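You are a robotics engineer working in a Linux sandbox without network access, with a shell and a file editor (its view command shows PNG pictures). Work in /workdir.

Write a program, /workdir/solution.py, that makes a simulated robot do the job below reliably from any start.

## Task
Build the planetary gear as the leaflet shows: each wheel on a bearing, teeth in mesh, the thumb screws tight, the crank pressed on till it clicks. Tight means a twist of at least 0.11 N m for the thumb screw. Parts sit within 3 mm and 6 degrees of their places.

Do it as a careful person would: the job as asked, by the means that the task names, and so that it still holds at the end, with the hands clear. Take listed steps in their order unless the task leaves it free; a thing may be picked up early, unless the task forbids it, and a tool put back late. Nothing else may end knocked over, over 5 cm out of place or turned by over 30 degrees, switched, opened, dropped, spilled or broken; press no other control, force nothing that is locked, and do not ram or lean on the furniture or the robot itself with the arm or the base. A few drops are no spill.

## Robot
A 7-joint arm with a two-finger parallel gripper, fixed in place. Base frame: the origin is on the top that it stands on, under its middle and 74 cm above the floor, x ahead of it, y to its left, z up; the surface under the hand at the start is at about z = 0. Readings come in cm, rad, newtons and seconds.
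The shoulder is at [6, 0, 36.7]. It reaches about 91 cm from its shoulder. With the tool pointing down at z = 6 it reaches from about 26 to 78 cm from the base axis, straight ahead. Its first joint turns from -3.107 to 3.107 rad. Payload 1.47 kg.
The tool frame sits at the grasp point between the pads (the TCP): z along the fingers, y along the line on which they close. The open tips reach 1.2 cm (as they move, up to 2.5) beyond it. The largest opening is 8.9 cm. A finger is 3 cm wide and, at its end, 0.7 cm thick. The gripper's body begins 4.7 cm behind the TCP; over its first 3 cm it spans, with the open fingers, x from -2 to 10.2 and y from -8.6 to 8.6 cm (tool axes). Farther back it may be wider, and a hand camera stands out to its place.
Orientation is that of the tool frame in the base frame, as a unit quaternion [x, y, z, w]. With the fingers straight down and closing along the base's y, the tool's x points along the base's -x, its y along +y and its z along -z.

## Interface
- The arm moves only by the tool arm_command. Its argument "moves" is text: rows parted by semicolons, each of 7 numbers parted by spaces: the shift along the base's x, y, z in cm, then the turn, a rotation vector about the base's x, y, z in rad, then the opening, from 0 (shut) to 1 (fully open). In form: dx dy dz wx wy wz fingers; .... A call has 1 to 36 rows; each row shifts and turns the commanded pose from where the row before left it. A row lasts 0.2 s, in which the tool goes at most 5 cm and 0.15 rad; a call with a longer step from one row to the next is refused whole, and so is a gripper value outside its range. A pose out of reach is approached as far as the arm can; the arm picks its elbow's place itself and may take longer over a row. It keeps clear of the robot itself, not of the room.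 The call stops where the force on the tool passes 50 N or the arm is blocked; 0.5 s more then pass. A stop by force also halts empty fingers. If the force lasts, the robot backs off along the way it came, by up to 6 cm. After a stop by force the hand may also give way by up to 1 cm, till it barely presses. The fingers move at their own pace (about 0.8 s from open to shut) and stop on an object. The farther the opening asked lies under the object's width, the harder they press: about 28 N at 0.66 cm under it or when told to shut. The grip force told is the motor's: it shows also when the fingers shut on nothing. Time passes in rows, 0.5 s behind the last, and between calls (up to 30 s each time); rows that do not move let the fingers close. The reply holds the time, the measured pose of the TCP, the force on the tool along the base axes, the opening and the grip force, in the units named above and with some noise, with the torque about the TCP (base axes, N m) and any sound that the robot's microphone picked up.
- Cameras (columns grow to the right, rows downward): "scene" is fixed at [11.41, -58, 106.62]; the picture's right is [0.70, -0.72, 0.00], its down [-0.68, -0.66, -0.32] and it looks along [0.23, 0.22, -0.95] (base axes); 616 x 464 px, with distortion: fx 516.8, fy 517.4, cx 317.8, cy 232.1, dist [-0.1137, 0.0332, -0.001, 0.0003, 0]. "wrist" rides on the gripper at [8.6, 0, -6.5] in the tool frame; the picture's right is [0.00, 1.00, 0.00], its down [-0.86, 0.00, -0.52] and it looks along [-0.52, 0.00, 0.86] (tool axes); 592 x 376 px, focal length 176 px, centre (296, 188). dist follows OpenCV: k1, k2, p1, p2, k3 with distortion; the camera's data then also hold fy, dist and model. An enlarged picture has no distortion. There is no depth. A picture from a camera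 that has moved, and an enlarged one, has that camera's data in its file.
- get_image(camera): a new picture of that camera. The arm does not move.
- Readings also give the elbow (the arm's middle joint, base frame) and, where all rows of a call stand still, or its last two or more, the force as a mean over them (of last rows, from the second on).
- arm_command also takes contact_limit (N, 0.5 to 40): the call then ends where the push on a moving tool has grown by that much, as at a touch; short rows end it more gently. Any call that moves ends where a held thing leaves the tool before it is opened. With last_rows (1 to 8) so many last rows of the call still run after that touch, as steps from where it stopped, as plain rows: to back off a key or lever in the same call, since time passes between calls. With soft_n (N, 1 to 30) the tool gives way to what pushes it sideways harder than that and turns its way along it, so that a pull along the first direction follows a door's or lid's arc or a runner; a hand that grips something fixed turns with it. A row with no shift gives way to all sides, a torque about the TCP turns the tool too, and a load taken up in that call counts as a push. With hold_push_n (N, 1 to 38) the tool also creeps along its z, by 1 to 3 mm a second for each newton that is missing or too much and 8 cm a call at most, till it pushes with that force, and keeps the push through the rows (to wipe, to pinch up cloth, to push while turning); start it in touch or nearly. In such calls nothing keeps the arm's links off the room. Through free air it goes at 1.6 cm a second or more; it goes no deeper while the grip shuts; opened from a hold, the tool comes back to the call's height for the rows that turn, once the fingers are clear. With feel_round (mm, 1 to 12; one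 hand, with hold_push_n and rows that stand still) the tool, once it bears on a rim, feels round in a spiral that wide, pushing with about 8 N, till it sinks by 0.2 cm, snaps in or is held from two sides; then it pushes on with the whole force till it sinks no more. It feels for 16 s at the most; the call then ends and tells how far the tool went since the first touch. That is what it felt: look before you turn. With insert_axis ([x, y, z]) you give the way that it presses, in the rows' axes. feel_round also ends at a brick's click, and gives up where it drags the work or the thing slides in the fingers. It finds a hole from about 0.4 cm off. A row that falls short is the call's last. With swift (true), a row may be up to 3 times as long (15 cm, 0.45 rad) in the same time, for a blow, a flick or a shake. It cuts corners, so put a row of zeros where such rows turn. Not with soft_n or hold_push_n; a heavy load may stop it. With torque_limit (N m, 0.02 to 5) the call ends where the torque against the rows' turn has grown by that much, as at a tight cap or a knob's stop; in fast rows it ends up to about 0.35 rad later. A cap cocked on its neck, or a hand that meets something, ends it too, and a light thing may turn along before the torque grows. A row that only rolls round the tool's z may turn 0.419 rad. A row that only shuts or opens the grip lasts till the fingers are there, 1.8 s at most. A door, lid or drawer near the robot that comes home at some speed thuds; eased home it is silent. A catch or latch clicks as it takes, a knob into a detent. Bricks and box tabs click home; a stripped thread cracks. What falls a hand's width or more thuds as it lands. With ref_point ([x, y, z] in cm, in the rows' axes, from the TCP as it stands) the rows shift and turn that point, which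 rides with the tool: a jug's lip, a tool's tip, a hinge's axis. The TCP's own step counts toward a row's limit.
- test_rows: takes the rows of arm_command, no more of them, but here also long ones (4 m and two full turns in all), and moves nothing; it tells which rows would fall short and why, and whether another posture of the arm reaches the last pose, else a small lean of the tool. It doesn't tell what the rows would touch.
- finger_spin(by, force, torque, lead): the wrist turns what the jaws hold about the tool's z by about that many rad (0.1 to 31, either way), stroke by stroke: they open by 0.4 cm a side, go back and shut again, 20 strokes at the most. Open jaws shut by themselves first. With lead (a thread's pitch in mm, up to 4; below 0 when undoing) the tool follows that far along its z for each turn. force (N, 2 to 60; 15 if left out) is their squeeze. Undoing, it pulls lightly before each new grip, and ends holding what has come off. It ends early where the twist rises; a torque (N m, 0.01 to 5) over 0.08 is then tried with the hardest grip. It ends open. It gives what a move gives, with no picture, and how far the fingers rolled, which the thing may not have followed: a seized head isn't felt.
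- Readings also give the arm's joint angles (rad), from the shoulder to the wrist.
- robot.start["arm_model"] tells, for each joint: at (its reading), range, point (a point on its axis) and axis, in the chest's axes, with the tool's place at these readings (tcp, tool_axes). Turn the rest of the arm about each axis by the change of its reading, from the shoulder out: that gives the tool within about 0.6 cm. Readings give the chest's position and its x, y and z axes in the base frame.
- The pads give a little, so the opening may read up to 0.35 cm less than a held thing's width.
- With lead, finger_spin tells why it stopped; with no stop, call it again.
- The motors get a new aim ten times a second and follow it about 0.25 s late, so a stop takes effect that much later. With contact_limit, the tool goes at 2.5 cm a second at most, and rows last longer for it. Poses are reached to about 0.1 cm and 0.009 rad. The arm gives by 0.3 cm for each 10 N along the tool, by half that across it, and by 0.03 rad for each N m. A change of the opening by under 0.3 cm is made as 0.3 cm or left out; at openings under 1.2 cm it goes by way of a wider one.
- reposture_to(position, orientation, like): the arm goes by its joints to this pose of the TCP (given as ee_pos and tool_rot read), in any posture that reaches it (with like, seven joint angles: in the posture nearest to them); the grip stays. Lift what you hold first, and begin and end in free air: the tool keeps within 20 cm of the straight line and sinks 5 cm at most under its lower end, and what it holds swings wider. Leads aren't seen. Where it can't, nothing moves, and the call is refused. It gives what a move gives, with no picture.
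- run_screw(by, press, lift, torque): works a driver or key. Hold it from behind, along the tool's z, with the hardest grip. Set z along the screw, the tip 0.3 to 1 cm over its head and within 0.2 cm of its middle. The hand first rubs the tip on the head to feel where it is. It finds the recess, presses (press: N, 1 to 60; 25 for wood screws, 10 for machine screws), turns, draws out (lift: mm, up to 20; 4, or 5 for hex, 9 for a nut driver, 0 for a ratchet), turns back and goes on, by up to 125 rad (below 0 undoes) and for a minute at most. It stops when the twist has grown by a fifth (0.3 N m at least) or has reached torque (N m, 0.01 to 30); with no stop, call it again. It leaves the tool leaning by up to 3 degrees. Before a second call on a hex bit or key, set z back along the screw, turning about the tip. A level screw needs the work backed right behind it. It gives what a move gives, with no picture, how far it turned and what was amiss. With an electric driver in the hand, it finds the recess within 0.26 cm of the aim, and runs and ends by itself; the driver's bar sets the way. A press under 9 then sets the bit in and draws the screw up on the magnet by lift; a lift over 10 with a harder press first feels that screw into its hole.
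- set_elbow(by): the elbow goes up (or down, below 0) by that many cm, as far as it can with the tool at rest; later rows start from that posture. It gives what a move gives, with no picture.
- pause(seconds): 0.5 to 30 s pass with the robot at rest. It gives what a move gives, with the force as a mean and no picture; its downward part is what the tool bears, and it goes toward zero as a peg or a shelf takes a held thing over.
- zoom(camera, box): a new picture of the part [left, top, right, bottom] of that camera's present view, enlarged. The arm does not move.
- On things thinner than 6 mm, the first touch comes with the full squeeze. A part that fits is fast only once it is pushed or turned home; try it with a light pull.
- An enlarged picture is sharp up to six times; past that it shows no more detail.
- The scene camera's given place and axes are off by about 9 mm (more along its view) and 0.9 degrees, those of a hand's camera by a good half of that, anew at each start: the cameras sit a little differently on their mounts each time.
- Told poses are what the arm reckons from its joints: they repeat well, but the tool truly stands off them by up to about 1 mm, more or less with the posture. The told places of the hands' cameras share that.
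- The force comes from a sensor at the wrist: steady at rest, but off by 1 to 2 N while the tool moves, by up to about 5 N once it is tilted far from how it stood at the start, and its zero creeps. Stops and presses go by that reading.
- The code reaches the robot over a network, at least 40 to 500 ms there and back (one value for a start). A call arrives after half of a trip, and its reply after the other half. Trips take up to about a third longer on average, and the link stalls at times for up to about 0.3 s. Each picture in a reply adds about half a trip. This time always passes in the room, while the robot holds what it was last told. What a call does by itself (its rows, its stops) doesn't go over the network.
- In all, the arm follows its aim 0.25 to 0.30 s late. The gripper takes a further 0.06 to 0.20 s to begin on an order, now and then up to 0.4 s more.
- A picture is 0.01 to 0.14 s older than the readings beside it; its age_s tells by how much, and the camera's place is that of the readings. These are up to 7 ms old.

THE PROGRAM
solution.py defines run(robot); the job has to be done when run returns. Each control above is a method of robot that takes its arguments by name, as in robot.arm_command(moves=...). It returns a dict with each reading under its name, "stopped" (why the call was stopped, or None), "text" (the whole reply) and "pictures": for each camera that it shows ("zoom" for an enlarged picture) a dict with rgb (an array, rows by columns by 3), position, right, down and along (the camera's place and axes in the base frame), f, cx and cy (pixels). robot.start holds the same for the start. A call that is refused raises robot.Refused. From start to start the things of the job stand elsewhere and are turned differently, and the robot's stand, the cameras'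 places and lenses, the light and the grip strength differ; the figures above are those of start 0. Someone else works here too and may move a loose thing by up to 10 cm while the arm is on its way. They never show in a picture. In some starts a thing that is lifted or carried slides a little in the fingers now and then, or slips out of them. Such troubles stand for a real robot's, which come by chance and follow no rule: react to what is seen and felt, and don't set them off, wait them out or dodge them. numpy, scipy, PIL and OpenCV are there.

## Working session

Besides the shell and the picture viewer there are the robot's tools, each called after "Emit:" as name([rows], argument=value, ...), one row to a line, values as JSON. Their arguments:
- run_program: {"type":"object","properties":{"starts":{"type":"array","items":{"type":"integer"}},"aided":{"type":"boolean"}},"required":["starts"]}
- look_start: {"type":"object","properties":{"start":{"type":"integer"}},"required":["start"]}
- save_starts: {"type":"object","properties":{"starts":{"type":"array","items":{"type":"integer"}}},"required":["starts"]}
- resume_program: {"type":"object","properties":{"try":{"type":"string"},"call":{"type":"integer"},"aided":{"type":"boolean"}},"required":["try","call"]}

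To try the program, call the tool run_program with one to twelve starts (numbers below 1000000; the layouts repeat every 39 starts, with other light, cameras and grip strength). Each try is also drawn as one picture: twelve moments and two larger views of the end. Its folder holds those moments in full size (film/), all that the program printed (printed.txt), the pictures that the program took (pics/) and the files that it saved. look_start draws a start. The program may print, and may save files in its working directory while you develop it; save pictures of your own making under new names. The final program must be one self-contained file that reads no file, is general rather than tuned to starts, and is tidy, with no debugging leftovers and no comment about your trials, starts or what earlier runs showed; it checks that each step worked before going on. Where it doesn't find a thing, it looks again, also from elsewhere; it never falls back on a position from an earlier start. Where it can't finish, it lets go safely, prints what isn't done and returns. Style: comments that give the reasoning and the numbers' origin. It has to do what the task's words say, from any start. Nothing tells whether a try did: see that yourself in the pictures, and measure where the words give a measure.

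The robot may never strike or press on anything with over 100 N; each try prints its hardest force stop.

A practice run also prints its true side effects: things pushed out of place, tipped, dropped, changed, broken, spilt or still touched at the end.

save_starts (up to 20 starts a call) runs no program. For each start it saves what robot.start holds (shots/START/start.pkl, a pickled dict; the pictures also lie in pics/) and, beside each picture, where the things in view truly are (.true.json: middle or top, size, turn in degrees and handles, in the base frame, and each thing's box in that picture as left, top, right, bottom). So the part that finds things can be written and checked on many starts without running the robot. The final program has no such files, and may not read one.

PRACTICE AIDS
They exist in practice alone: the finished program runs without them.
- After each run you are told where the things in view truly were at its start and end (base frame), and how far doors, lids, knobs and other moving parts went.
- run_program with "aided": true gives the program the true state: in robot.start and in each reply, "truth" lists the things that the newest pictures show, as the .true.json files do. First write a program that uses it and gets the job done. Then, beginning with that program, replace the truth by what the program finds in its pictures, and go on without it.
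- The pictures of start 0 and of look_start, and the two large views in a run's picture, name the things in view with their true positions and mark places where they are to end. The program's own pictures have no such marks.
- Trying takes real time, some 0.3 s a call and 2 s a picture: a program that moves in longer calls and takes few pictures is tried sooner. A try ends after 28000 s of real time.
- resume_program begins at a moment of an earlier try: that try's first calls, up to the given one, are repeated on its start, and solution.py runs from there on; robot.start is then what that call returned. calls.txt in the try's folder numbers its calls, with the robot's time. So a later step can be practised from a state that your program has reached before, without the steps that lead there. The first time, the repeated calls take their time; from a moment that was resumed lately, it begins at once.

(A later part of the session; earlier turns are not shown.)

```bash
cd /workdir && cat src/60_job.py src/70_handle.py
```

```text
# ---------------------------------------------------------------- getting about and looking

class Workplace:
    """The arm at the table: knows the kit's frame and the obstacles, travels and takes views."""

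    def __init__(self, robot):
        self.robot = robot
        self.arm = Arm(robot)
        self.kit = self.fixed = self.maps = None
        self.base = None     # the kit frame as the base plate has it: the plate lies loose on the mat
        self.things = []     # every loose thing seen, as Thing
        self.built = [Thing("base", np.eye(4))]   # the parts in their places, in the plate's frame
        self.refuted = []    # kinds and places of patches that proved to be no such part
        self.held = None     # the part in the hand, as Thing with its pose in the tool frame

    def set_kit(self, kit, leaflet_foot=lambda x: np.full(len(x), 15.5)):
        self.kit = self.base = kit
        self.fixed = Heights(kit, leaflet_foot)

    def heights(self, without=None):
        heights = self.fixed.copy()
        for frame, things in ((np.eye(4), self.things), (self.base, self.built)):
            for thing in things:
                if thing is not without:
                    heights.add(frame @ thing.pose, thing.solid)
        return heights

    def posture(self, T, heights):
        """Joint angles for T with the forearm clear of the room, or None."""
        q = self.arm.kin.inverse(T)
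        if q is None or heights.gap(self.arm.kin.link_points(q), 1.0) < 1.5:
            return None
        return q

    def bulk(self):
        """Points on the hand and on what it holds, in the tool frame."""
        load = [self.held.points[::5]] if self.held else []
        return np.vstack([*hand_points(round(self.arm.opening, 1)), *load])

    def way_to(self, goal, q):
        """Poses from here to the goal as the joints would go to q, and how many of them only roll.

        Rows that roll far get shared out among the wrist's joints, which twists the arm."""
        arm = self.arm
        start, q0 = arm.pose, arm.joints
        roll = q[6] - q0[6] if abs(q[6] - q0[6]) > 2.2 else 0
        rolled = [start @ turn(a * Z) for a in np.linspace(0, roll, 1 + int(abs(roll) / 0.3))]
        start, q0 = rolled[-1], q0 + roll * np.eye(7)[6]
        shares = np.linspace(0, 1, 2 + int(max(norm(goal[:3, 3] - start[:3, 3]) / 4, abs(q - q0).max() / 0.13)))
        way = [arm.kin.forward(q0 + s * (q - q0))[0] for s in shares]
        off = start[:3, 3] - way[0][:3, 3], goal[:3, 3] - way[-1][:3, 3]
        for s, T in zip(shares, way):   # the joint model is 0.6 cm off: bend the way to its ends
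            T[:3, 3] += (1 - s) * off[0] + s * off[1]
            T[2, 3] = (1 - s) * start[2, 3] + s * goal[2, 3]
        return rolled + way[1:-1] + [goal], len(rolled) - 1

    def travel(self, goal):
        """Up as far as the way needs, across, and down to the goal."""
        arm, heights, bulk = self.arm, self.heights(), self.bulk()
        q = arm.kin.inverse(goal)
        if q is None:
            raise Trouble("a pose is out of reach")
        way, rolls = self.way_to(goal, q)
        # Any loose thing may have been moved into the way, so the hand crosses above them all.
        loose = max([thing.points[:, 2].max() for thing in self.things], default=PATCHES["sun"][1]) + 0.7
        for floor in np.arange(min(arm.position[2], goal[2, 3]), 45, 1.0):
            raised = [shift(0, 0, max(0, floor - T[2, 3])) @ T for T in way]
            if all(apply(T, bulk)[:, 2].min() > loose and heights.lets_pass(T, bulk) for T in raised):
                break
        else:
            raise Trouble("no free way for the hand")
        if rolls:
            if floor > arm.position[2]:
                arm.move(raised[0], 4.5)
            if arm.reposture(raised[rolls], np.r_[arm.joints[:6], q[6]]):
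                raised = raised[rolls:]
        stopped = arm.follow(raised if raised[0][2, 3] > arm.position[2] + 0.2 else raised[1:])
        if stopped:
            raise Trouble(f"the way was cut short: {stopped}")
        above = arm.kin.inverse(raised[-1])
        if (norm(arm.position - raised[-1][:3, 3]) > 0.5 or norm(rotvec(goal @ inv(arm.pose))) > 0.04
                or abs(arm.joints - (q if above is None else above)).max() > 0.7):
            self.right_posture(raised[-1], q, heights)
        if norm(arm.position - goal[:3, 3]) > 0.25 and arm.probe(goal, 8):
            arm.move(raised[-1])
            raise Trouble("the hand met something on its way down")

    def right_posture(self, T, q, heights):
        """Sets a drifted elbow or wrist right, above T: told poses repeat only in like postures, and a
        low elbow could strike something. Where the arm finds no way at once, it goes in stages."""
        arm = self.arm
        for rise, stages in ((5, 1), (12, 1), (12, 5), (20, 5)):
            high = shift(0, 0, rise) @ T
            arm.move(shift(0, 0, high[2, 3] - arm.position[2]) @ arm.pose, 4.5)
            aim = arm.kin.inverse(high)
            postures = np.linspace(arm.joints, q if aim is None else aim, stages + 1)[1:]
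            poses = [arm.kin.forward(between)[0] for between in postures[:-1]] + [high]
            if (all(heights.lets_pass(shift(0, 0, -3) @ P, self.bulk()) for P in poses)
                    and all(map(arm.reposture, poses, postures))):
                break
        arm.move(shift(0, 0, arm.position[2] - T[2, 3]) @ T)
        arm.move(T)

    def view_from(self, eyes, points):
        """Brings the camera to one of the eyes, the first if it is no harder to reach, with the
        points in sight above the fingers. Tells whether one would do."""
        arm, heights, options = self.arm, self.heights(), []
        for order, eye in enumerate(eyes):
            bearing = heading(eye - arm.kin.shoulder)
            now = -wrap(heading(arm.pose[:3, 1]) + PI / 2 - bearing)   # about the last joint's angle
            options += [(order + abs(roll - now) + max(0, abs(roll) - 2) + 6 * abs(lean), eye, bearing, roll, lean)
                        for roll in np.r_[now, np.arange(-2.75, 2.8, 0.25)] for lean in (0, 0.25, -0.25, 0.5)]
        for _, eye, bearing, roll, lean in sorted(options, key=first):
            T = turn(bearing * Z) @ turn(-lean * Y) @ turn((PI - roll) * Z) @ DOWN
            T[:3, 3] = eye - T[:3, :3] @ CAMERA[:3, 3]
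            view = arm.camera(T)
            pixels = view.project(points)
            if (view.holds(pixels, 6).all() and pixels[:, 1].max() < view.centre[1] + 25
                    and heights.lets_pass(T, self.bulk()) and self.posture(T, heights) is not None):
                self.travel(T)
                return True
        return False

    def find_kit(self):
        """Wide pictures tell roughly where the kit is, and closer looks confirm it. Failing that,
        the hand goes high up for new pictures, straight on and to either side."""
        arm, pictures = self.arm, self.robot.start["pictures"].values()
        bearing = heading(arm.position - arm.kin.shoulder)
        for aside in (0, 0.7, -0.7, 1.4, -1.4, 0):
            frames = [found for picture in pictures for found in rough_kit_frames(View(picture))]
            for _, frame in sorted(frames, key=first, reverse=True)[:2]:
                self.set_kit(frame)
                try:
                    self.centre_on_base()
                    return self.calibrate()
                except Trouble as trouble:
                    print(f"base plate: {trouble}")
            arm.lift(max(0.5, 36 - arm.position[2]), 4.5)
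            self.travel(shift(arm.kin.shoulder + polar(42, bearing + aside, 8)) @ turn((bearing + aside + PI) * Z) @ DOWN)
            pictures = [self.robot.get_image(camera=name)["pictures"][name] for name in ("scene", "wrist")]
        raise Trouble("the base plate was not found")

    def centre_on_base(self):
        around = apply(self.kit, polar(11, angles(12), TRACK_TOP))
        # From this height the fingers clear the leaflets, even if the kit is not where it seems.
        if not self.view_from([apply(self.kit, (x, -3, LEAFLET_TOP + 11)) for x in (6, 0, -6)], around):
            raise Trouble("its likely place is out of sight")
        view, cell, box = self.arm.look(around), 0.1, (-12, 12, -12, 12)
        light, _ = view.from_above(view.pale, self.kit, box, TRACK_TOP, cell)
        off = abs(norm(plane_grid((-7.5, 7.55, -7.5, 7.55), 0, cell), axis=-1) - np.mean(TRACK_RADII))
        track, beside = off < 0.3, (off > 0.4) & (off < 0.8)
        score = cv2.filter2D(light, -1, (track / track.sum() - beside / beside.sum()).astype(np.float32))
        row, column = np.unravel_index(score.argmax(), score.shape)
        frame = self.kit @ shift(box[0] + column * cell, box[2] + row * cell, 0)
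        x, share = fit_edges([(view, view.pale, track_curves, 0.03)], lambda x: level(frame, x), np.zeros(4),
                             np.array([1, 1, 1, 0.01]), (8, 5, 3, 2))
        if share < 0.5:
            raise Trouble("its track is not at the likely place")
        self.set_kit(frame @ shift(x[0], x[1], 0))

    def calibrate(self):
        """Fits the camera's seat on the hand, and the kit's pose, to views of the base plate.

        Views with the wrist rolled fix the seat sideways, leaning ones fix it along the fingers,
        and views with the plate off to one side tell the camera's roll from the kit's."""
        arm, views, biases = self.arm, [], []
        centre = apply(self.kit, (0, 0, 4.0))
        bearing = heading(centre - arm.kin.shoulder)
        around = apply(self.kit, np.vstack([polar(7.4, angles(12), TRACK_TOP), PINS + PIN_TOP * Z]))
        for roll, lean, aside, distance in ((0, 0.45, 0, 10), (0, 0, 7, 10), (0, 0, -7, 10), (0, -0.3, 0, 12),
                                            (1.1, 0, 5, 9), (2.2, 0, -3, 10), (-1.1, 0, -5, 9), (-2.2, 0, 3, 10)):
            T = (shift(centre) @ turn((bearing + PI - roll) * Z) @ DOWN @ turn(lean * Y)
                 @ shift(-1, aside, -distance))
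            self.travel(T)
            arm.rest()
            views.append(arm.look(around))
            tool, told = views[-1].told @ inv(CAMERA), told_pose(arm.reply)
            biases.append(np.r_[tool[:3, 3] - told[:3, 3], rotvec(tool @ inv(told))])
        arm.bias = np.mean(biases, 0)
        mount, kit, share = fit_camera(views, self.kit)
        if share < 0.5:
            raise Trouble("the hand camera could not be calibrated on it")
        grey = np.median(np.vstack([v.picture["rgb"][::4, ::4].reshape(-1, 3) for v in views]), 0)
        arm.gains = grey.mean() / grey   # mat and plate fill these pictures, and both are grey
        arm.mount = mount
        self.set_kit(kit)
        self.maps = Survey(kit)

    def picture_of(self, points, height, aside=np.zeros(3)):
        """An enlarged picture of the points from about `height` above them, or None."""
        middle = points.mean(0) + aside
        inward = unit((self.arm.kin.shoulder - middle) * [1, 1, 0])
        eyes = [middle + (height + up) * Z + back * inward
                for up, back in ((0, 0), (0, -4), (0, 4), (5, 0), (5, -7), (5, 7), (10, 0), (5, 14), (10, 24))]
        return self.arm.look(points) if self.view_from(eyes, points) else None

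    def picture_beside(self, points):
        """A second picture from 7 cm aside, which gives the depth, or None."""
        eye, (x, y) = self.arm.camera().eye, self.arm.pose[:3, :2].T
        x = unit(x * [1, 1, 0])
        eyes = [eye + 7 * way + up * Z for up in (0, 5) for way in (x, y, -y, -x)]
        return self.arm.look(points) if self.view_from(eyes, points) else None

    def survey(self, tiles, aside=np.zeros(3)):
        """Looks over the tiles, and takes what is in them for patches yet to be measured."""
        self.arm.grip(FULL_OPENING)
        for tile in tiles:
            view = self.picture_of(apply(self.kit, block(tile, 0, 2)), 27, aside)
            if view:
                self.maps.add(tile, view, self.base, self.built[1:])

        def seen(thing):
            return any(inside(tile, apply(inv(self.kit), thing.middle)) for tile in tiles)

        patches = [patch for patch in self.maps.things() if seen(patch)]
        for patch in patches:
            for kind, point in self.refuted:
                patch.merit *= 0.25 if kind == patch.kind and norm((patch.middle - point)[:2]) < 1.5 else 1
        self.things = [thing for thing in self.things if not seen(thing)] + patches
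        note("survey", tiles, patches)

    def survey_round(self, point, radius):
        at = apply(inv(self.kit), point)
        self.survey([tile for tile in TILES if inside(tile, at, radius)])

    def examine(self, thing):
        """Measures a thing in two close views. Tells whether it is the part it was taken for."""
        size = np.ptp(np.vstack(SOLIDS[thing.kind]), axis=0)
        radius = max(*size[:2], 0.6 * size[2], 2.4) / 2 + (2.2 if thing.kind == "crank" else 1.2)
        near = thing.middle if thing.measured else np.r_[thing.middle[:2], floors_near(self.kit, thing.middle, 0).max() + 0.8]
        around = near + np.vstack([polar(radius, angles(8)), [0.7 * size[2] * Z]])
        self.arm.grip(FULL_OPENING)
        views = [self.picture_of(around, max(15, 11 + 1.5 * radius))]
        views += [views[0] and self.picture_beside(around)]
        pose, grade = measure(thing.kind, views, near, self.kit) if all(views) else (None, 0)
        note("examine", thing.kind, grade, pose, thing, views)
        # True parts grade 0.75 or more; a doubtful patch has to do as well.
        thing.measured = grade > (0.62 if thing.merit > 0.3 else 0.74) and not any(
            part.kind == thing.kind and norm((self.base @ part.pose - pose)[:3, 3]) < 1 for part in self.built)
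        if not thing.measured:
            thing.merit = 0
            self.refuted.append((thing.kind, near))
            return False
        thing.pose, thing.solid, thing.merit = pose, SOLIDS[thing.kind], 1.0

        def stands_for_it(other):
            if other.kind == thing.kind:
                return norm((other.middle - thing.middle)[:2]) < 0.4 * size[:2].max()
            return not other.measured and thing.kind != "ring" and thing.distance(other.middle) < 0.3

        self.things = [other for other in self.things if other is thing or not stands_for_it(other)]
        return True


# ---------------------------------------------------------------- taking and setting down

ROOM_COST = {1.0: 0, 0.5: 0.3, 0.25: 1.2, 0.12: 3.0}
RELEASE = 0.6     # the fingers open by this much to let go
Pick = collections.namedtuple("Pick", "grasp opening")


class Handler(Workplace):
    """Plans grasps, picks parts up, checks how they sit in the hand and sets them down."""

    grasp = None    # by which the held part was taken
    scene = None    # where a part was last handled, and so where to look if it is lost

    def strain(self, T, openings, heights):
        """A cost for having the tool at T: little room, a joint near its end, a straight wrist."""
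        key = (tuple(np.round(T, 3).ravel()), openings)
        if key not in heights.costs:
            room = heights.room(T, openings)
            q = self.posture(T, heights) if room else None
            # A wrist bent backwards or far aside hangs low, and the arm twists on its way there.
            if (q is None or abs(q[6]) > 2.9 or q[5] < -0.1 or abs(q[4]) > 1.7
                    or self.arm.kin.inverse(shift(0, 0, 7) @ T) is None):
                heights.costs[key] = np.inf
            else:
                near_ends = np.maximum([abs(q[6]) - 2.3, 0.8 - q[3], 0.6 - q[5]], 0)
                heights.costs[key] = ROOM_COST[room] + 0.1 * abs(q[6]) + 0.2 * abs(q[4]) + near_ends @ (1, 2, 1.5)
        return heights.costs[key]

    def best_goal(self, in_hand, width, goals, heights, enough=0.0):
        """The cheapest of the goals for a part held so, with its cost."""
        best = (np.inf, None)
        for goal in goals:
            T = goal @ inv(in_hand)
            if T[2, 2] < -0.45:   # the fingers lean by 63 degrees at most
                best = min(best, (self.strain(T, (width, width + RELEASE), heights), goal), key=first)
            if best[0] < enough:
                break
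        return best

    def plan(self, thing, grasps, goals_for, heights):
        """The cheapest Pick with which the part can also be brought to a goal, or None."""
        best, least = None, np.inf
        for grasp in grasps:
            if grasp.cost + 0.15 >= least:
                break
            T, up = thing.pose @ grasp.pose, thing.pose[:3, :3] @ grasp.up
            for play, cost in ((1.2, grasp.cost), (0.6, grasp.cost + 0.4)):
                opening = grasp.width + play
                if cost >= least or not heights.room(shift(2 * up) @ T, (opening,)):
                    continue
                cost += self.strain(T, (opening, grasp.width), heights)
                if cost < least:
                    cost += self.best_goal(inv(grasp.pose), grasp.width, goals_for(grasp), heights, 0.8)[0] // 0.8
                if cost < least:
                    best, least = Pick(grasp, opening), cost
        return best

    def part_fitter(self, thing, margin=0.4):
        """Takes a picture where the hand is; returns a function that fits the part's pose to it."""
        points = thing.points
        view = self.arm.look(np.vstack([points.min(0) - margin, points.max(0) + margin, points]))
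        cover = self.arm.fingers_in(view)
        knurl = thing.kind == "screw" and Knurl([view], thing.middle, [cover])
        cues = [unhidden(cue, cover) for cue in part_cues(thing.kind, view)]

        def fit(start, pivot, spread):
            if knurl:
                pose, grade = knurl.refine(start, pivot, spread)
            else:
                pose, grade = refine(cues, start, pivot, spread, (12, 8, 5, 3, 2))
            note("fit", thing.kind, grade, pose, thing.pose, pivot, view)
            return ring_phase([view], pose) if thing.kind == "ring" else pose, grade

        return fit

    def pick(self, thing, pick):
        arm, grasp = self.arm, pick.grasp
        up = thing.pose[:3, :3] @ grasp.up
        tips = apply(grasp.pose, hand_points(round(grasp.width, 1))[0]) @ grasp.up
        depth = (np.vstack(SHAPES[thing.kind]) @ grasp.up).max() - tips.min()
        self.scene = thing.middle
        arm.grip(pick.opening)
        self.travel(shift((depth + 2.5) * up) @ thing.pose @ grasp.pose)
        pose, grade = self.part_fitter(thing)(thing.pose, shift(thing.middle), (0.15, 0.15, 1e-4, 1e-4, 1e-4, 0.04))
        if thing.kind == "screw" and grade < 0.55 and abs(unit(thing.middle - arm.camera().eye) @ pose[:3, 2]) > 0.75:
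            pose = thing.pose   # end on it shows little of its knurl; the fingers will tell
        elif grade < 0.45 or norm(Thing(thing.kind, pose).middle - thing.middle) > 0.4:
            thing.measured = False
            raise Trouble(f"the {thing.kind} is no longer where it was")
        thing.pose = pose
        T = pose @ grasp.pose
        arm.move(shift((depth + 0.4) * up) @ T)
        touched = arm.probe(T, 4)
        if touched and (arm.position - T[:3, 3]) @ up > 0.25:
            raise Trouble(f"the fingers met something above the {thing.kind}")
        if not touched and norm(arm.position - T[:3, 3]) > 0.1:
            arm.move(T)
        before = arm.pose
        arm.grip(0)
        # The pads centre the part between them; the closing may also shake the arm a little.
        in_hand = inv(shift((arm.position - before[:3, 3]) * [0, 0, 1]) @ before) @ pose
        in_hand = shift(0, -(in_hand @ grasp.pose)[1, 3], 0) @ in_hand
        note("picked", thing.kind, arm.opening, in_hand, inv(grasp.pose))
        if not -0.4 < arm.opening - grasp.width < 0.25:
            thing.measured, closed = False, arm.opening
            arm.grip(pick.opening)
            raise Trouble(f"the fingers closed to {closed:.1f} cm on the {thing.kind}")
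        self.things.remove(thing)
        self.held, self.grasp = Thing(thing.kind, in_hand), grasp
        arm.move(shift(1.8 * up) @ arm.pose, 0.75)

    def holding(self):
        return self.held is not None and self.arm.opening > 0.6 * self.grasp.width

    def check_hold(self):
        """Measures where the part sits between the pads: it can slide and swing in their plane.
        Tells whether the picture showed that."""
        arm = self.arm
        if not self.holding():
            raise Trouble(f"the {self.held.kind} has slipped out of the fingers")
        thing = Thing(self.held.kind, arm.pose @ self.held.pose)
        closing = arm.pose[:3, 1]
        pivot = shift(apply(arm.pose, (0, 0, tip_reach(self.grasp.width) - 0.5)))
        pivot[:3, :3] = np.stack([unit(np.cross(closing, Z)), closing, unit(Z - closing * closing[2])], 1)
        fit = self.part_fitter(thing, 0.8)
        free = (0.1, 0.06, 0.15, 0.005, 0.03, 0.02)
        poses = [thing.pose]
        if thing.kind == "sun":   # its round shaft can roll between the pads, and its teeth with it
            poses = [thing.pose @ turn(a * Z) for a in wrap(angles(5, PI / 6), PI / 6)]
        pose, grade = max((fit(start, pivot, free) for start in poses), key=second)
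        for drop, swung, start in itertools.product((0.2, 0.45, 0.7, 1.0), (0, 0.15, -0.15), poses):
            if grade > (0.45 if thing.kind == "screw" else 0.62):   # as good as an unmoved part gets
                break
            start = pivot @ shift(0, 0, -drop) @ turn(swung * Y) @ inv(pivot) @ start
            other, better = fit(start, pivot, free)
            pose, grade = (other, better) if better > grade + 0.1 else (pose, grade)
        if grade < 0.4:
            return False
        # One picture tells the depth only to a millimetre, that of a screw's knurl to three, and
        # glare makes short parts seem aslant. Changes as small as that are mostly the picture's.
        moved = inv(pivot) @ pose @ inv(thing.pose) @ pivot
        undo, spread = np.zeros(6), np.array(free)
        doubt, share = (0.35, 1.0) if thing.kind == "screw" else (0.15, 0.5)
        if abs(moved[0, 3]) < doubt:
            undo[0], spread[0] = -share * moved[0, 3], 0.015
        if thing.kind in ("bearing", "spacer", "screw") and abs(rotvec(moved)[1]) < 0.15:
            undo[4], spread[4] = -rotvec(moved)[1], 0.002
        pose, _ = fit(pivot @ twist(undo) @ inv(pivot) @ pose, pivot, spread)
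        self.held.pose = inv(arm.pose) @ pose
        return True

    def carry(self, goals, hover, enough=0.0):
        """Brings the held part above the best of the goals, and returns that goal. The finger tips
        may seem a hair too deep for it, as the part's height in the hand is not known that well."""
        heights = self.heights()
        for slack in (0, 0.4):
            raised = [shift(0, 0, slack) @ goal for goal in goals]
            cost, goal = self.best_goal(self.held.pose, self.grasp.width, raised, heights, enough)
            if goal is not None:
                note("goal", cost)
                goal = shift(0, 0, -slack) @ goal
                self.travel(shift(0, 0, hover) @ goal @ inv(self.held.pose))
                return goal
        raise Trouble(f"there is no room to put the {self.held.kind} down as it is held")

    def let_go(self):
        """Opens the fingers a little; returns the part as it was left."""
        thing = Thing(self.held.kind, self.arm.pose @ self.held.pose)
        self.arm.grip(self.grasp.width + RELEASE)
        self.held, self.scene = None, thing.middle
        return thing

    def set_down(self, goals, enough=0.0):
        """Carries the held part to one of the goals, lowers it till it touches, and leaves it there."""
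        goal = self.carry(goals, 3.0, enough)
        self.check_hold()
        T = goal @ inv(self.held.pose)
        self.arm.move(shift(0, 0, 1.2) @ T)
        self.arm.probe(shift(0, 0, -0.6) @ T, 2.5, 0.3)
        self.things.append(self.let_go())
        self.arm.lift(3.5)
```

```bash
cd /workdir && cat src/72_fetch.py src/75_fit.py
```

```text
# ---------------------------------------------------------------- fetching a part the right way up

class Fetcher(Handler):
    """Finds a part and ends up holding it ready to fit, turning it over on the way if need be."""

    def find(self, kind, passed_over=()):
        """A measured part of that kind. If none is known, the table is searched again tile by tile,
        at last from the sides too, which shows what the gear hides."""
        here = apply(inv(self.kit), self.arm.position if self.scene is None else self.scene)
        nearest = sorted(TILES, key=lambda tile: norm(np.reshape(tile, (2, 2)).mean(1) - here[:2]))
        looks = [(tile, np.zeros(3)) for tile in nearest + OUTER_TILES]
        looks += [(tile, self.kit[:3, :3] @ aside) for aside in ((7, 4, -4), (-7, -4, -4)) for tile in nearest]
        while True:
            least = 0.3 if len(looks) > 2 * len(TILES) else 0.02
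            known = [t for t in self.things if t.kind == kind and t.merit > least and t not in passed_over]
            if known:
                thing = max(known, key=lambda t: (t.measured, t.merit))
                likely = thing.merit > 0.5
                if self.examine(thing):
                    return thing
                if likely:   # it may have been moved, by 10 cm at most
                    self.survey_round(thing.middle, 10)
            elif looks and not passed_over:
                tile, aside = looks.pop(0)
                self.survey([tile], aside)
            else:
                return None

    def neighbours(self, thing, reach):
        points = thing.points[::4]
        gaps = [(min(map(other.distance, points[cv2.convexHull(points[:, :2].astype(np.float32), returnPoints=False).ravel()])), other)
                for other in self.things if other is not thing]
        return [other for gap, other in sorted(gaps, key=first) if gap < reach]

    def measure_neighbours(self, thing, reach):
        for other in self.neighbours(thing, reach):
            if other in self.things and not other.measured and other.merit > 0.3:
                self.examine(other)

    def spots_for(self, kind, up, near, heights):
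        """Places on the mat that are clear all round for a part with its direction `up` upwards,
        the roomiest in easy reach first."""
        points = Thing(kind, resting(kind, up, np.zeros(3), 0)).points
        spots, spare = heights.free_spots(norm(points[:, :2], axis=1).max() + 0.6)
        reach = norm((spots - self.arm.kin.shoulder)[:, :2], axis=1)
        costs = 0.03 * norm(spots - near, axis=1) - np.minimum(spare, 4) + 0.3 * np.maximum(abs(reach - 47) - 11, 0)
        costs += 5 * (norm(spots - near, axis=1) < 4)   # where it lies now has not done
        # What rolls off the mat's edge there would fall from the table.
        costs += 0.5 * np.maximum(MAT[2] + 7 - apply(inv(self.kit), spots)[:, 1], 0)
        chosen = []
        for spot in spots[np.argsort(costs)]:
            if len(chosen) < 14 and all(norm(spot - other) > 6 for other in chosen):
                chosen.append(spot)
        return chosen

    def ways_to_move(self, thing, heights, seats):
        """Functions that give the goals for a grasp: standing the part up, else laying it where it
        can be stood up from. The hand leans by some 60 degrees for that, and needs a bare lane.
        Each goal leaves the part so that the next grasp is handy, and the last one reaches a seat."""
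        kind = thing.kind

        def leading_to(goals, grasps):
            good = (g for g in grasps if not goals or self.best_goal(inv(g.pose), g.width, goals, heights, np.inf)[0] < np.inf)
            return list(itertools.islice(good, 8))

        def handy(up, grasps, count):
            poses = (resting(kind, up, spot, a) for spot in self.spots_for(kind, up, thing.middle, heights) for a in angles(12))
            good = (T for T in poses if any(self.strain(T @ g.pose, (g.width + 1.2,), heights) < 2 for g in grasps))
            return list(itertools.islice(good, count))

        stands = handy(Z, leading_to(seats, (g for g in standing_grasps(kind, 1) if g.fitting)), 72)
        if kind in ("spacer", "bearing"):   # their ends are alike
            stands += [about(Thing(kind, T).middle, PI * T[:3, 0]) @ T for T in stands]

        @functools.lru_cache(maxsize=None)
        def layings(*up):
            grasps = grasps_of(Thing(kind, resting(kind, np.array(up), np.zeros(3), 0)))
            steep = leading_to(seats, (g for g in grasps if g.fitting)) if kind == "screw" else leading_to(stands, grasps)
            return handy(np.array(up), steep, 16)

        def standing(grasp):
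            return stands

        def lying(grasp):
            across = unit(np.cross(Z, grasp.pose[:3, 1]))
            return layings(*across) + layings(*-across) if abs(grasp.up[2]) > 0.7 else layings(*grasp.up)

        if kind == "screw":
            return [lying]
        return [standing, lying] if kind in ON_ITS_SIDE and thing.pose[2, 2] < 0.7 else [standing]

    def move_part(self, thing, seats=()):
        """Sets a part down elsewhere, better placed for taking. Tells whether there was a way."""
        heights = self.heights(thing)
        for grasps, goals_for in itertools.product((grasps_of, awkward_grasps), self.ways_to_move(thing, heights, seats)):
            pick = self.plan(thing, grasps(thing), goals_for, heights)
            note("plan", thing.kind, grasps.__name__[:5] + " " + goals_for.__name__, pick)
            if pick:
                self.pick(thing, pick)
                self.set_down(goals_for(pick.grasp))
                return True
        return False

    def fetch(self, kind, goals):
        """Ends holding a part of that kind so that it can be put at one of the goals."""
        passed_over = []
        for _ in range(10):
            thing = self.find(kind, passed_over)
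            if thing is None and not passed_over:
                raise Hopeless(f"no {kind} is to be found")
            if thing is None:   # each of them is hemmed in
                in_the_way = [other for other in self.neighbours(passed_over[0], 9) if other.measured and other.merit]
                if not any(self.move_part(other) for other in in_the_way[:4]):
                    raise Trouble(f"the fingers cannot get at the {kind}")
                passed_over = []
                continue
            for reach in (3.0, 9.0):
                self.measure_neighbours(thing, reach)
                fitting = [grasp for grasp in grasps_of(thing) if grasp.fitting]
                pick = self.plan(thing, fitting, lambda grasp: goals, self.heights(thing))
                note("plan", kind, "direct", pick)
                if pick:
                    return self.pick(thing, pick)
                if self.move_part(thing, goals):
                    break
            else:
                passed_over.append(thing)
        raise Trouble(f"the {kind} could not be stood up")


# ---------------------------------------------------------------- putting parts in their places

class Fitter(Fetcher):
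    """Brings a held part down onto its seat, and presses it home if it is a tight fit."""

    def base_cues(self, view):
        """The edges of the plate and of the parts that sit close on it, as far as nothing hides them."""
        cover, cues = self.arm.fingers_in(view), []
        if self.held:
            cover = cover | silhouette(view, self.arm.pose @ self.held.pose, self.held.solid)

        def curves_of(part, pieces):
            def curves(view, T):
                points, normals, signs = outline(view, T @ part.pose, pieces, -1, part.solid, 6)
                return apply(part.pose, points), normals, signs
            return curves

        for kind in ("crank", "sun", "screw", "base", "carrier"):   # from the top down
            for part in (part for part in self.built if part.kind == kind):
                pieces = SHAFT if kind == "sun" else part.solid
                if kind == "base":
                    cues.append(unhidden((view, view.light, pin_curves, 0.03), cover))
                    continue
                if kind in ("sun", "carrier"):
                    cues.append(unhidden((view, colourfulness(view.rgb, kind), curves_of(part, pieces), 0.1), cover))
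                cover = cover | silhouette(view, self.base @ part.pose, pieces)
        for part in self.built[1:]:
            cover = cover | silhouette(view, self.base @ part.pose, part.solid)
        return cues + [unhidden((view, view.light, track_curves, 0.03), cover)]

    def locate(self):
        """Measures the base anew from where the hand is: it can creep on the mat, and the arm's
        own error differs by a millimetre from posture to posture."""
        view = self.arm.look(apply(self.base, np.vstack([polar(6.8, angles(12), TRACK_TOP), PINS + PIN_TOP * Z, [SUN_TOP * Z]])))
        cues = self.base_cues(view)

        def fit(start):
            return fit_edges(cues, lambda x: level(self.base, x), start, np.array([0.2, 0.2, 0.1, 0.01]), (8, 5, 3, 2, 2))

        x, share = fit(np.zeros(4))
        if share < 0.55:   # it may have been shoved
            other, better = fit(search_level(cues, self.base, 3.0))
            x, share = (other, better) if better > share + 0.2 else (x, share)
        note("locate", x, share, view, cues)
        if share > 0.4:
            self.base = level(self.base, x)

    def loading_step(self, down):
        """Under load the arm springs mostly about its shoulder, so outwards as well as up, and
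        would drag the base along. This step of the aim adds load and no side force."""
        lever = self.arm.position - self.arm.kin.shoulder
        return down * np.r_[0.8 * lever[2] * lever[:2] / (lever[:2] @ lever[:2]), -1]

    def stir(self, radius, axis, twist_by, load=0.2):
        """Bears lightly on the part and takes it once round a small circle, turning it to and fro
        about its axis, so that its chamfers catch; then lets the load and the side force off."""
        arm = self.arm
        arm.rest()
        zero, start, step = arm.force, arm.pose, self.loading_step(load)
        poses = [shift(step)] + [shift(step + polar(radius, a)) @ about(axis, twist_by * np.sin(a) * Z) for a in angles(8)]
        arm.follow([P @ start for P in poses + [shift(step)] * 3])
        force = arm.force - zero
        note("stir", radius, arm.position - start[:3, 3], force)
        arm.rows([np.r_[np.clip(0.025 * force * [1, 1, 0], -0.2, 0.2) - self.loading_step(0.04 * force[2]), 0, 0, 0]])

    def push(self, seat, limit, stride=0.35, to_click=False):
        """From a light touch, pushes straight down in short steps till the TCP bottoms at the
        height `seat`, or it clicks, or the force reaches the limit; then eases off.
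        Returns the height left."""
        arm = self.arm
        arm.rest()
        zero, spring, loading, clicks = arm.force, np.zeros(3), 1.0, arm.clicks
        for _ in range(40):
            force, before = arm.force - zero, arm.position
            if force[2] > limit or before[2] < seat - 0.35:
                break
            down = np.clip((limit + 1 - force[2]) * 0.04, 0.08, stride)   # the arm yields 0.4 mm/N
            if loading < 0.2 and before[2] > seat + 0.9:
                down = 0.7
            step = self.loading_step(loading * down) - (1 - loading) * down * Z
            step[:2] += np.clip(0.02 * force[:2], -0.15, 0.15)
            stopped = arm.rows([np.r_[step, 0, 0, 0], np.zeros(6), np.zeros(6)])
            spring = np.zeros(3) if stopped else spring + step - (arm.position - before)
            loading = np.clip(1 - 1.5 * (before - arm.position)[2] / down, 0, 1)
            note("step", arm.position[2] - seat, arm.force - zero, arm.position[:2], arm.opening)
            bottomed = loading > 0.6 and arm.force[2] - zero[2] > force[2] + 10 * down and arm.position[2] < seat + 0.15
            if (arm.clicks > clicks if to_click else bottomed) or (stopped and LET_SLIP not in stopped):
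                break
        left = arm.position[2] - seat
        arm.rows([np.r_[-spring / 3, 0, 0, 0]] * 3)
        return left

    def press(self, part, spot, opening, start, limit=44):
        """Presses a part home with the finger tips on a spot of it, which stands at most `start`
        above its place. Returns how far above its place the spot ended."""
        arm, heights = self.arm, self.heights()
        heights.clear(apply(self.base @ part.pose, spot), 0.7)   # a pin may rise between the tips

        def tool(roll):
            tips = apply(self.base @ part.pose, spot)
            return shift(tips + tip_reach(opening) * Z) @ turn((heading(arm.kin.shoulder - tips) + roll) * Z) @ turn(PI * X)

        # The tips hold best against side forces that run across their closing axis.
        roll = min(PI + angles(24), key=lambda a: self.strain(shift(0, 0, 0.2) @ tool(a), (opening,), heights) + 2 * abs(np.sin(a)))
        hover = shift(0, 0, start + 2.0) @ tool(roll)
        arm.lift(max(0.5, hover[2, 3] - arm.position[2]))
        arm.grip(opening)
        if norm(hover[:3, 3] - arm.position) < 2 and abs(arm.joints - arm.kin.inverse(hover)).max() < 1.7 and part.kind != "crank":
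            arm.move(hover)
        else:
            self.travel(hover)
        self.locate()
        T = tool(roll)
        arm.settle(shift(0, 0, start + 0.4) @ T)
        arm.probe(shift(0, 0, -0.4) @ T, 3)
        left = self.push(T[2, 3], limit, to_click=part.kind == "crank")
        arm.lift(start + 2.0 - left, 1.0)
        note("pressed", left)
        return left

    def touch_at(self, over, reach, limit):
        """Lifts the held part to the height of `over`, goes across to it, and comes down by `reach`
        at most, till it touches. Dragging the part there would swing it in the pads."""
        arm = self.arm
        arm.follow([shift(0, 0, over[2, 3] - arm.position[2]) @ arm.pose, over, over,
                    shift(0, 0, -reach) @ over], 0.3, contact_limit=limit)

    @staticmethod
    def poses_round(T, pitch, count):
        """T and poses beside it on a grid of triangles, the likeliest first: the pictures of a held
        part and of its seat are least sure along the camera's view."""
        along, across = unit(np.cross(T[:3, 1], Z)), T[:3, 1]
        grid = [(i + j / 2, 0.87 * j) for i in range(7, -8, -1) for j in range(-3, 4)]
        return [shift(pitch * (a * along + b * across)) @ T
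                for a, b in sorted(grid, key=lambda spot: np.hypot(spot[0], 1.6 * spot[1]))[:count]]

    def work_in(self, T, step, axis):
        """Lowers the held part onto its seat, stirring it where it catches, till it is down or a
        tight fit has taken hold of it."""
        arm, radius = self.arm, 0.18
        for _ in range(7):
            before = arm.position[2] - T[2, 3]
            arm.probe(shift(0, 0, -before - 0.4) @ arm.pose, 3)
            left = arm.position[2] - T[2, 3]
            note("lowered", left, (arm.position - T[:3, 3])[:2])
            if left < 0.2 or radius > 0.4 or not self.holding():
                break
            self.stir(radius, axis, step.twist * radius / 0.18, 0.3 if step.bites else 0.2)
            if arm.position[2] - T[2, 3] < step.bites:
                break
            radius += 0.08 * (arm.position[2] - T[2, 3] > before - 0.6)

    def find_mouth(self, T, step, axis):
        """For a part that is tight from the start. It goes in freely by only 1.5 mm, less than its
        height in the hand is known to. So it is first set down well beside its seat, and then
        stirred on spots round the seat, till it sinks lower than it stood there."""
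        arm, over = self.arm, shift(0, 0, step.entry + 0.35) @ T
        self.touch_at(shift(0.45 * T[:3, 1]) @ over, 0.9, 3)
        top = arm.position[2]
        note("lowered", top - T[2, 3], (arm.position - T[:3, 3])[:2])
        for spot in self.poses_round(over, 0.2, 13):
            self.touch_at(spot, step.entry + 0.75, 3)
            note("lowered", arm.position[2] - T[2, 3], (arm.position - T[:3, 3])[:2])
            self.stir(0.2, axis, 0, 0.3)
            if arm.position[2] < top - 0.1 or not self.holding():
                return
            top = max(arm.position[2], top - 0.03)   # with each stir it may creep up the pads
        raise Trouble(f"the {step.kind} did not find its seat")

    def tap_in(self, T):
        """Tries the held screw's tip on spots ever farther round the mouth of its hole, where the
        tool is at T, till it goes in."""
        arm = self.arm
        arm.rest()
        free, misses = arm.force, [0.0]
        for spot in self.poses_round(shift(0, 0, 0.45) @ T, 0.1, 45):
            rim_depth = min(misses[-4:])   # with each tap the screw may creep in the pads
            self.touch_at(spot, 0.45 + rim_depth + LEAD_IN + 0.45, 2.5)
            depth = T[2, 3] - arm.position[2]
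            if not self.holding() or depth > rim_depth + LEAD_IN + 0.42:
                break
            # Once the thread has caught, a lift of 3 mm pulls on it with some 6 N.
            arm.rows([np.r_[0.15 * Z, 0, 0, 0]] * 2 + [np.zeros(6)] * 3)
            note("tap", (spot - T)[:2, 3], arm.position - T[:3, 3], depth, arm.force - free)
            if arm.force[2] < free[2] - 2.5 or depth > rim_depth + LEAD_IN - 0.13:
                return arm.rows([np.r_[-0.3 * Z, 0, 0, 0]])
            misses.append(depth)
        raise Trouble("the screw's tip did not find the thread")

    def find_head(self, screw):
        """Measures the head of a screw on its pin by the rim of its top; returns its pose, or None."""
        arm, T = self.arm, self.base @ screw.pose
        view = arm.look(apply(T, cylinder(1.5, 1.3, 3.2)))
        cues = [unhidden((view, view.light, head_curves, 0.03), arm.fingers_in(view))]
        starts = [shift(0, 0, z) @ T for z in np.arange(-0.6, 0.61, 0.1)]
        pose, share = max((refine(cues, S, shift(S[:3, 3]), (0.1, 0.1, 0.1, 1e-4, 1e-4, 1e-4), (4, 3, 2, 1.5))
                           for S in starts), key=second)
        note("head", share, pose, T, view)
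        return pose if share > 0.6 and norm((pose - T)[:2, 3]) < 0.4 else None
```

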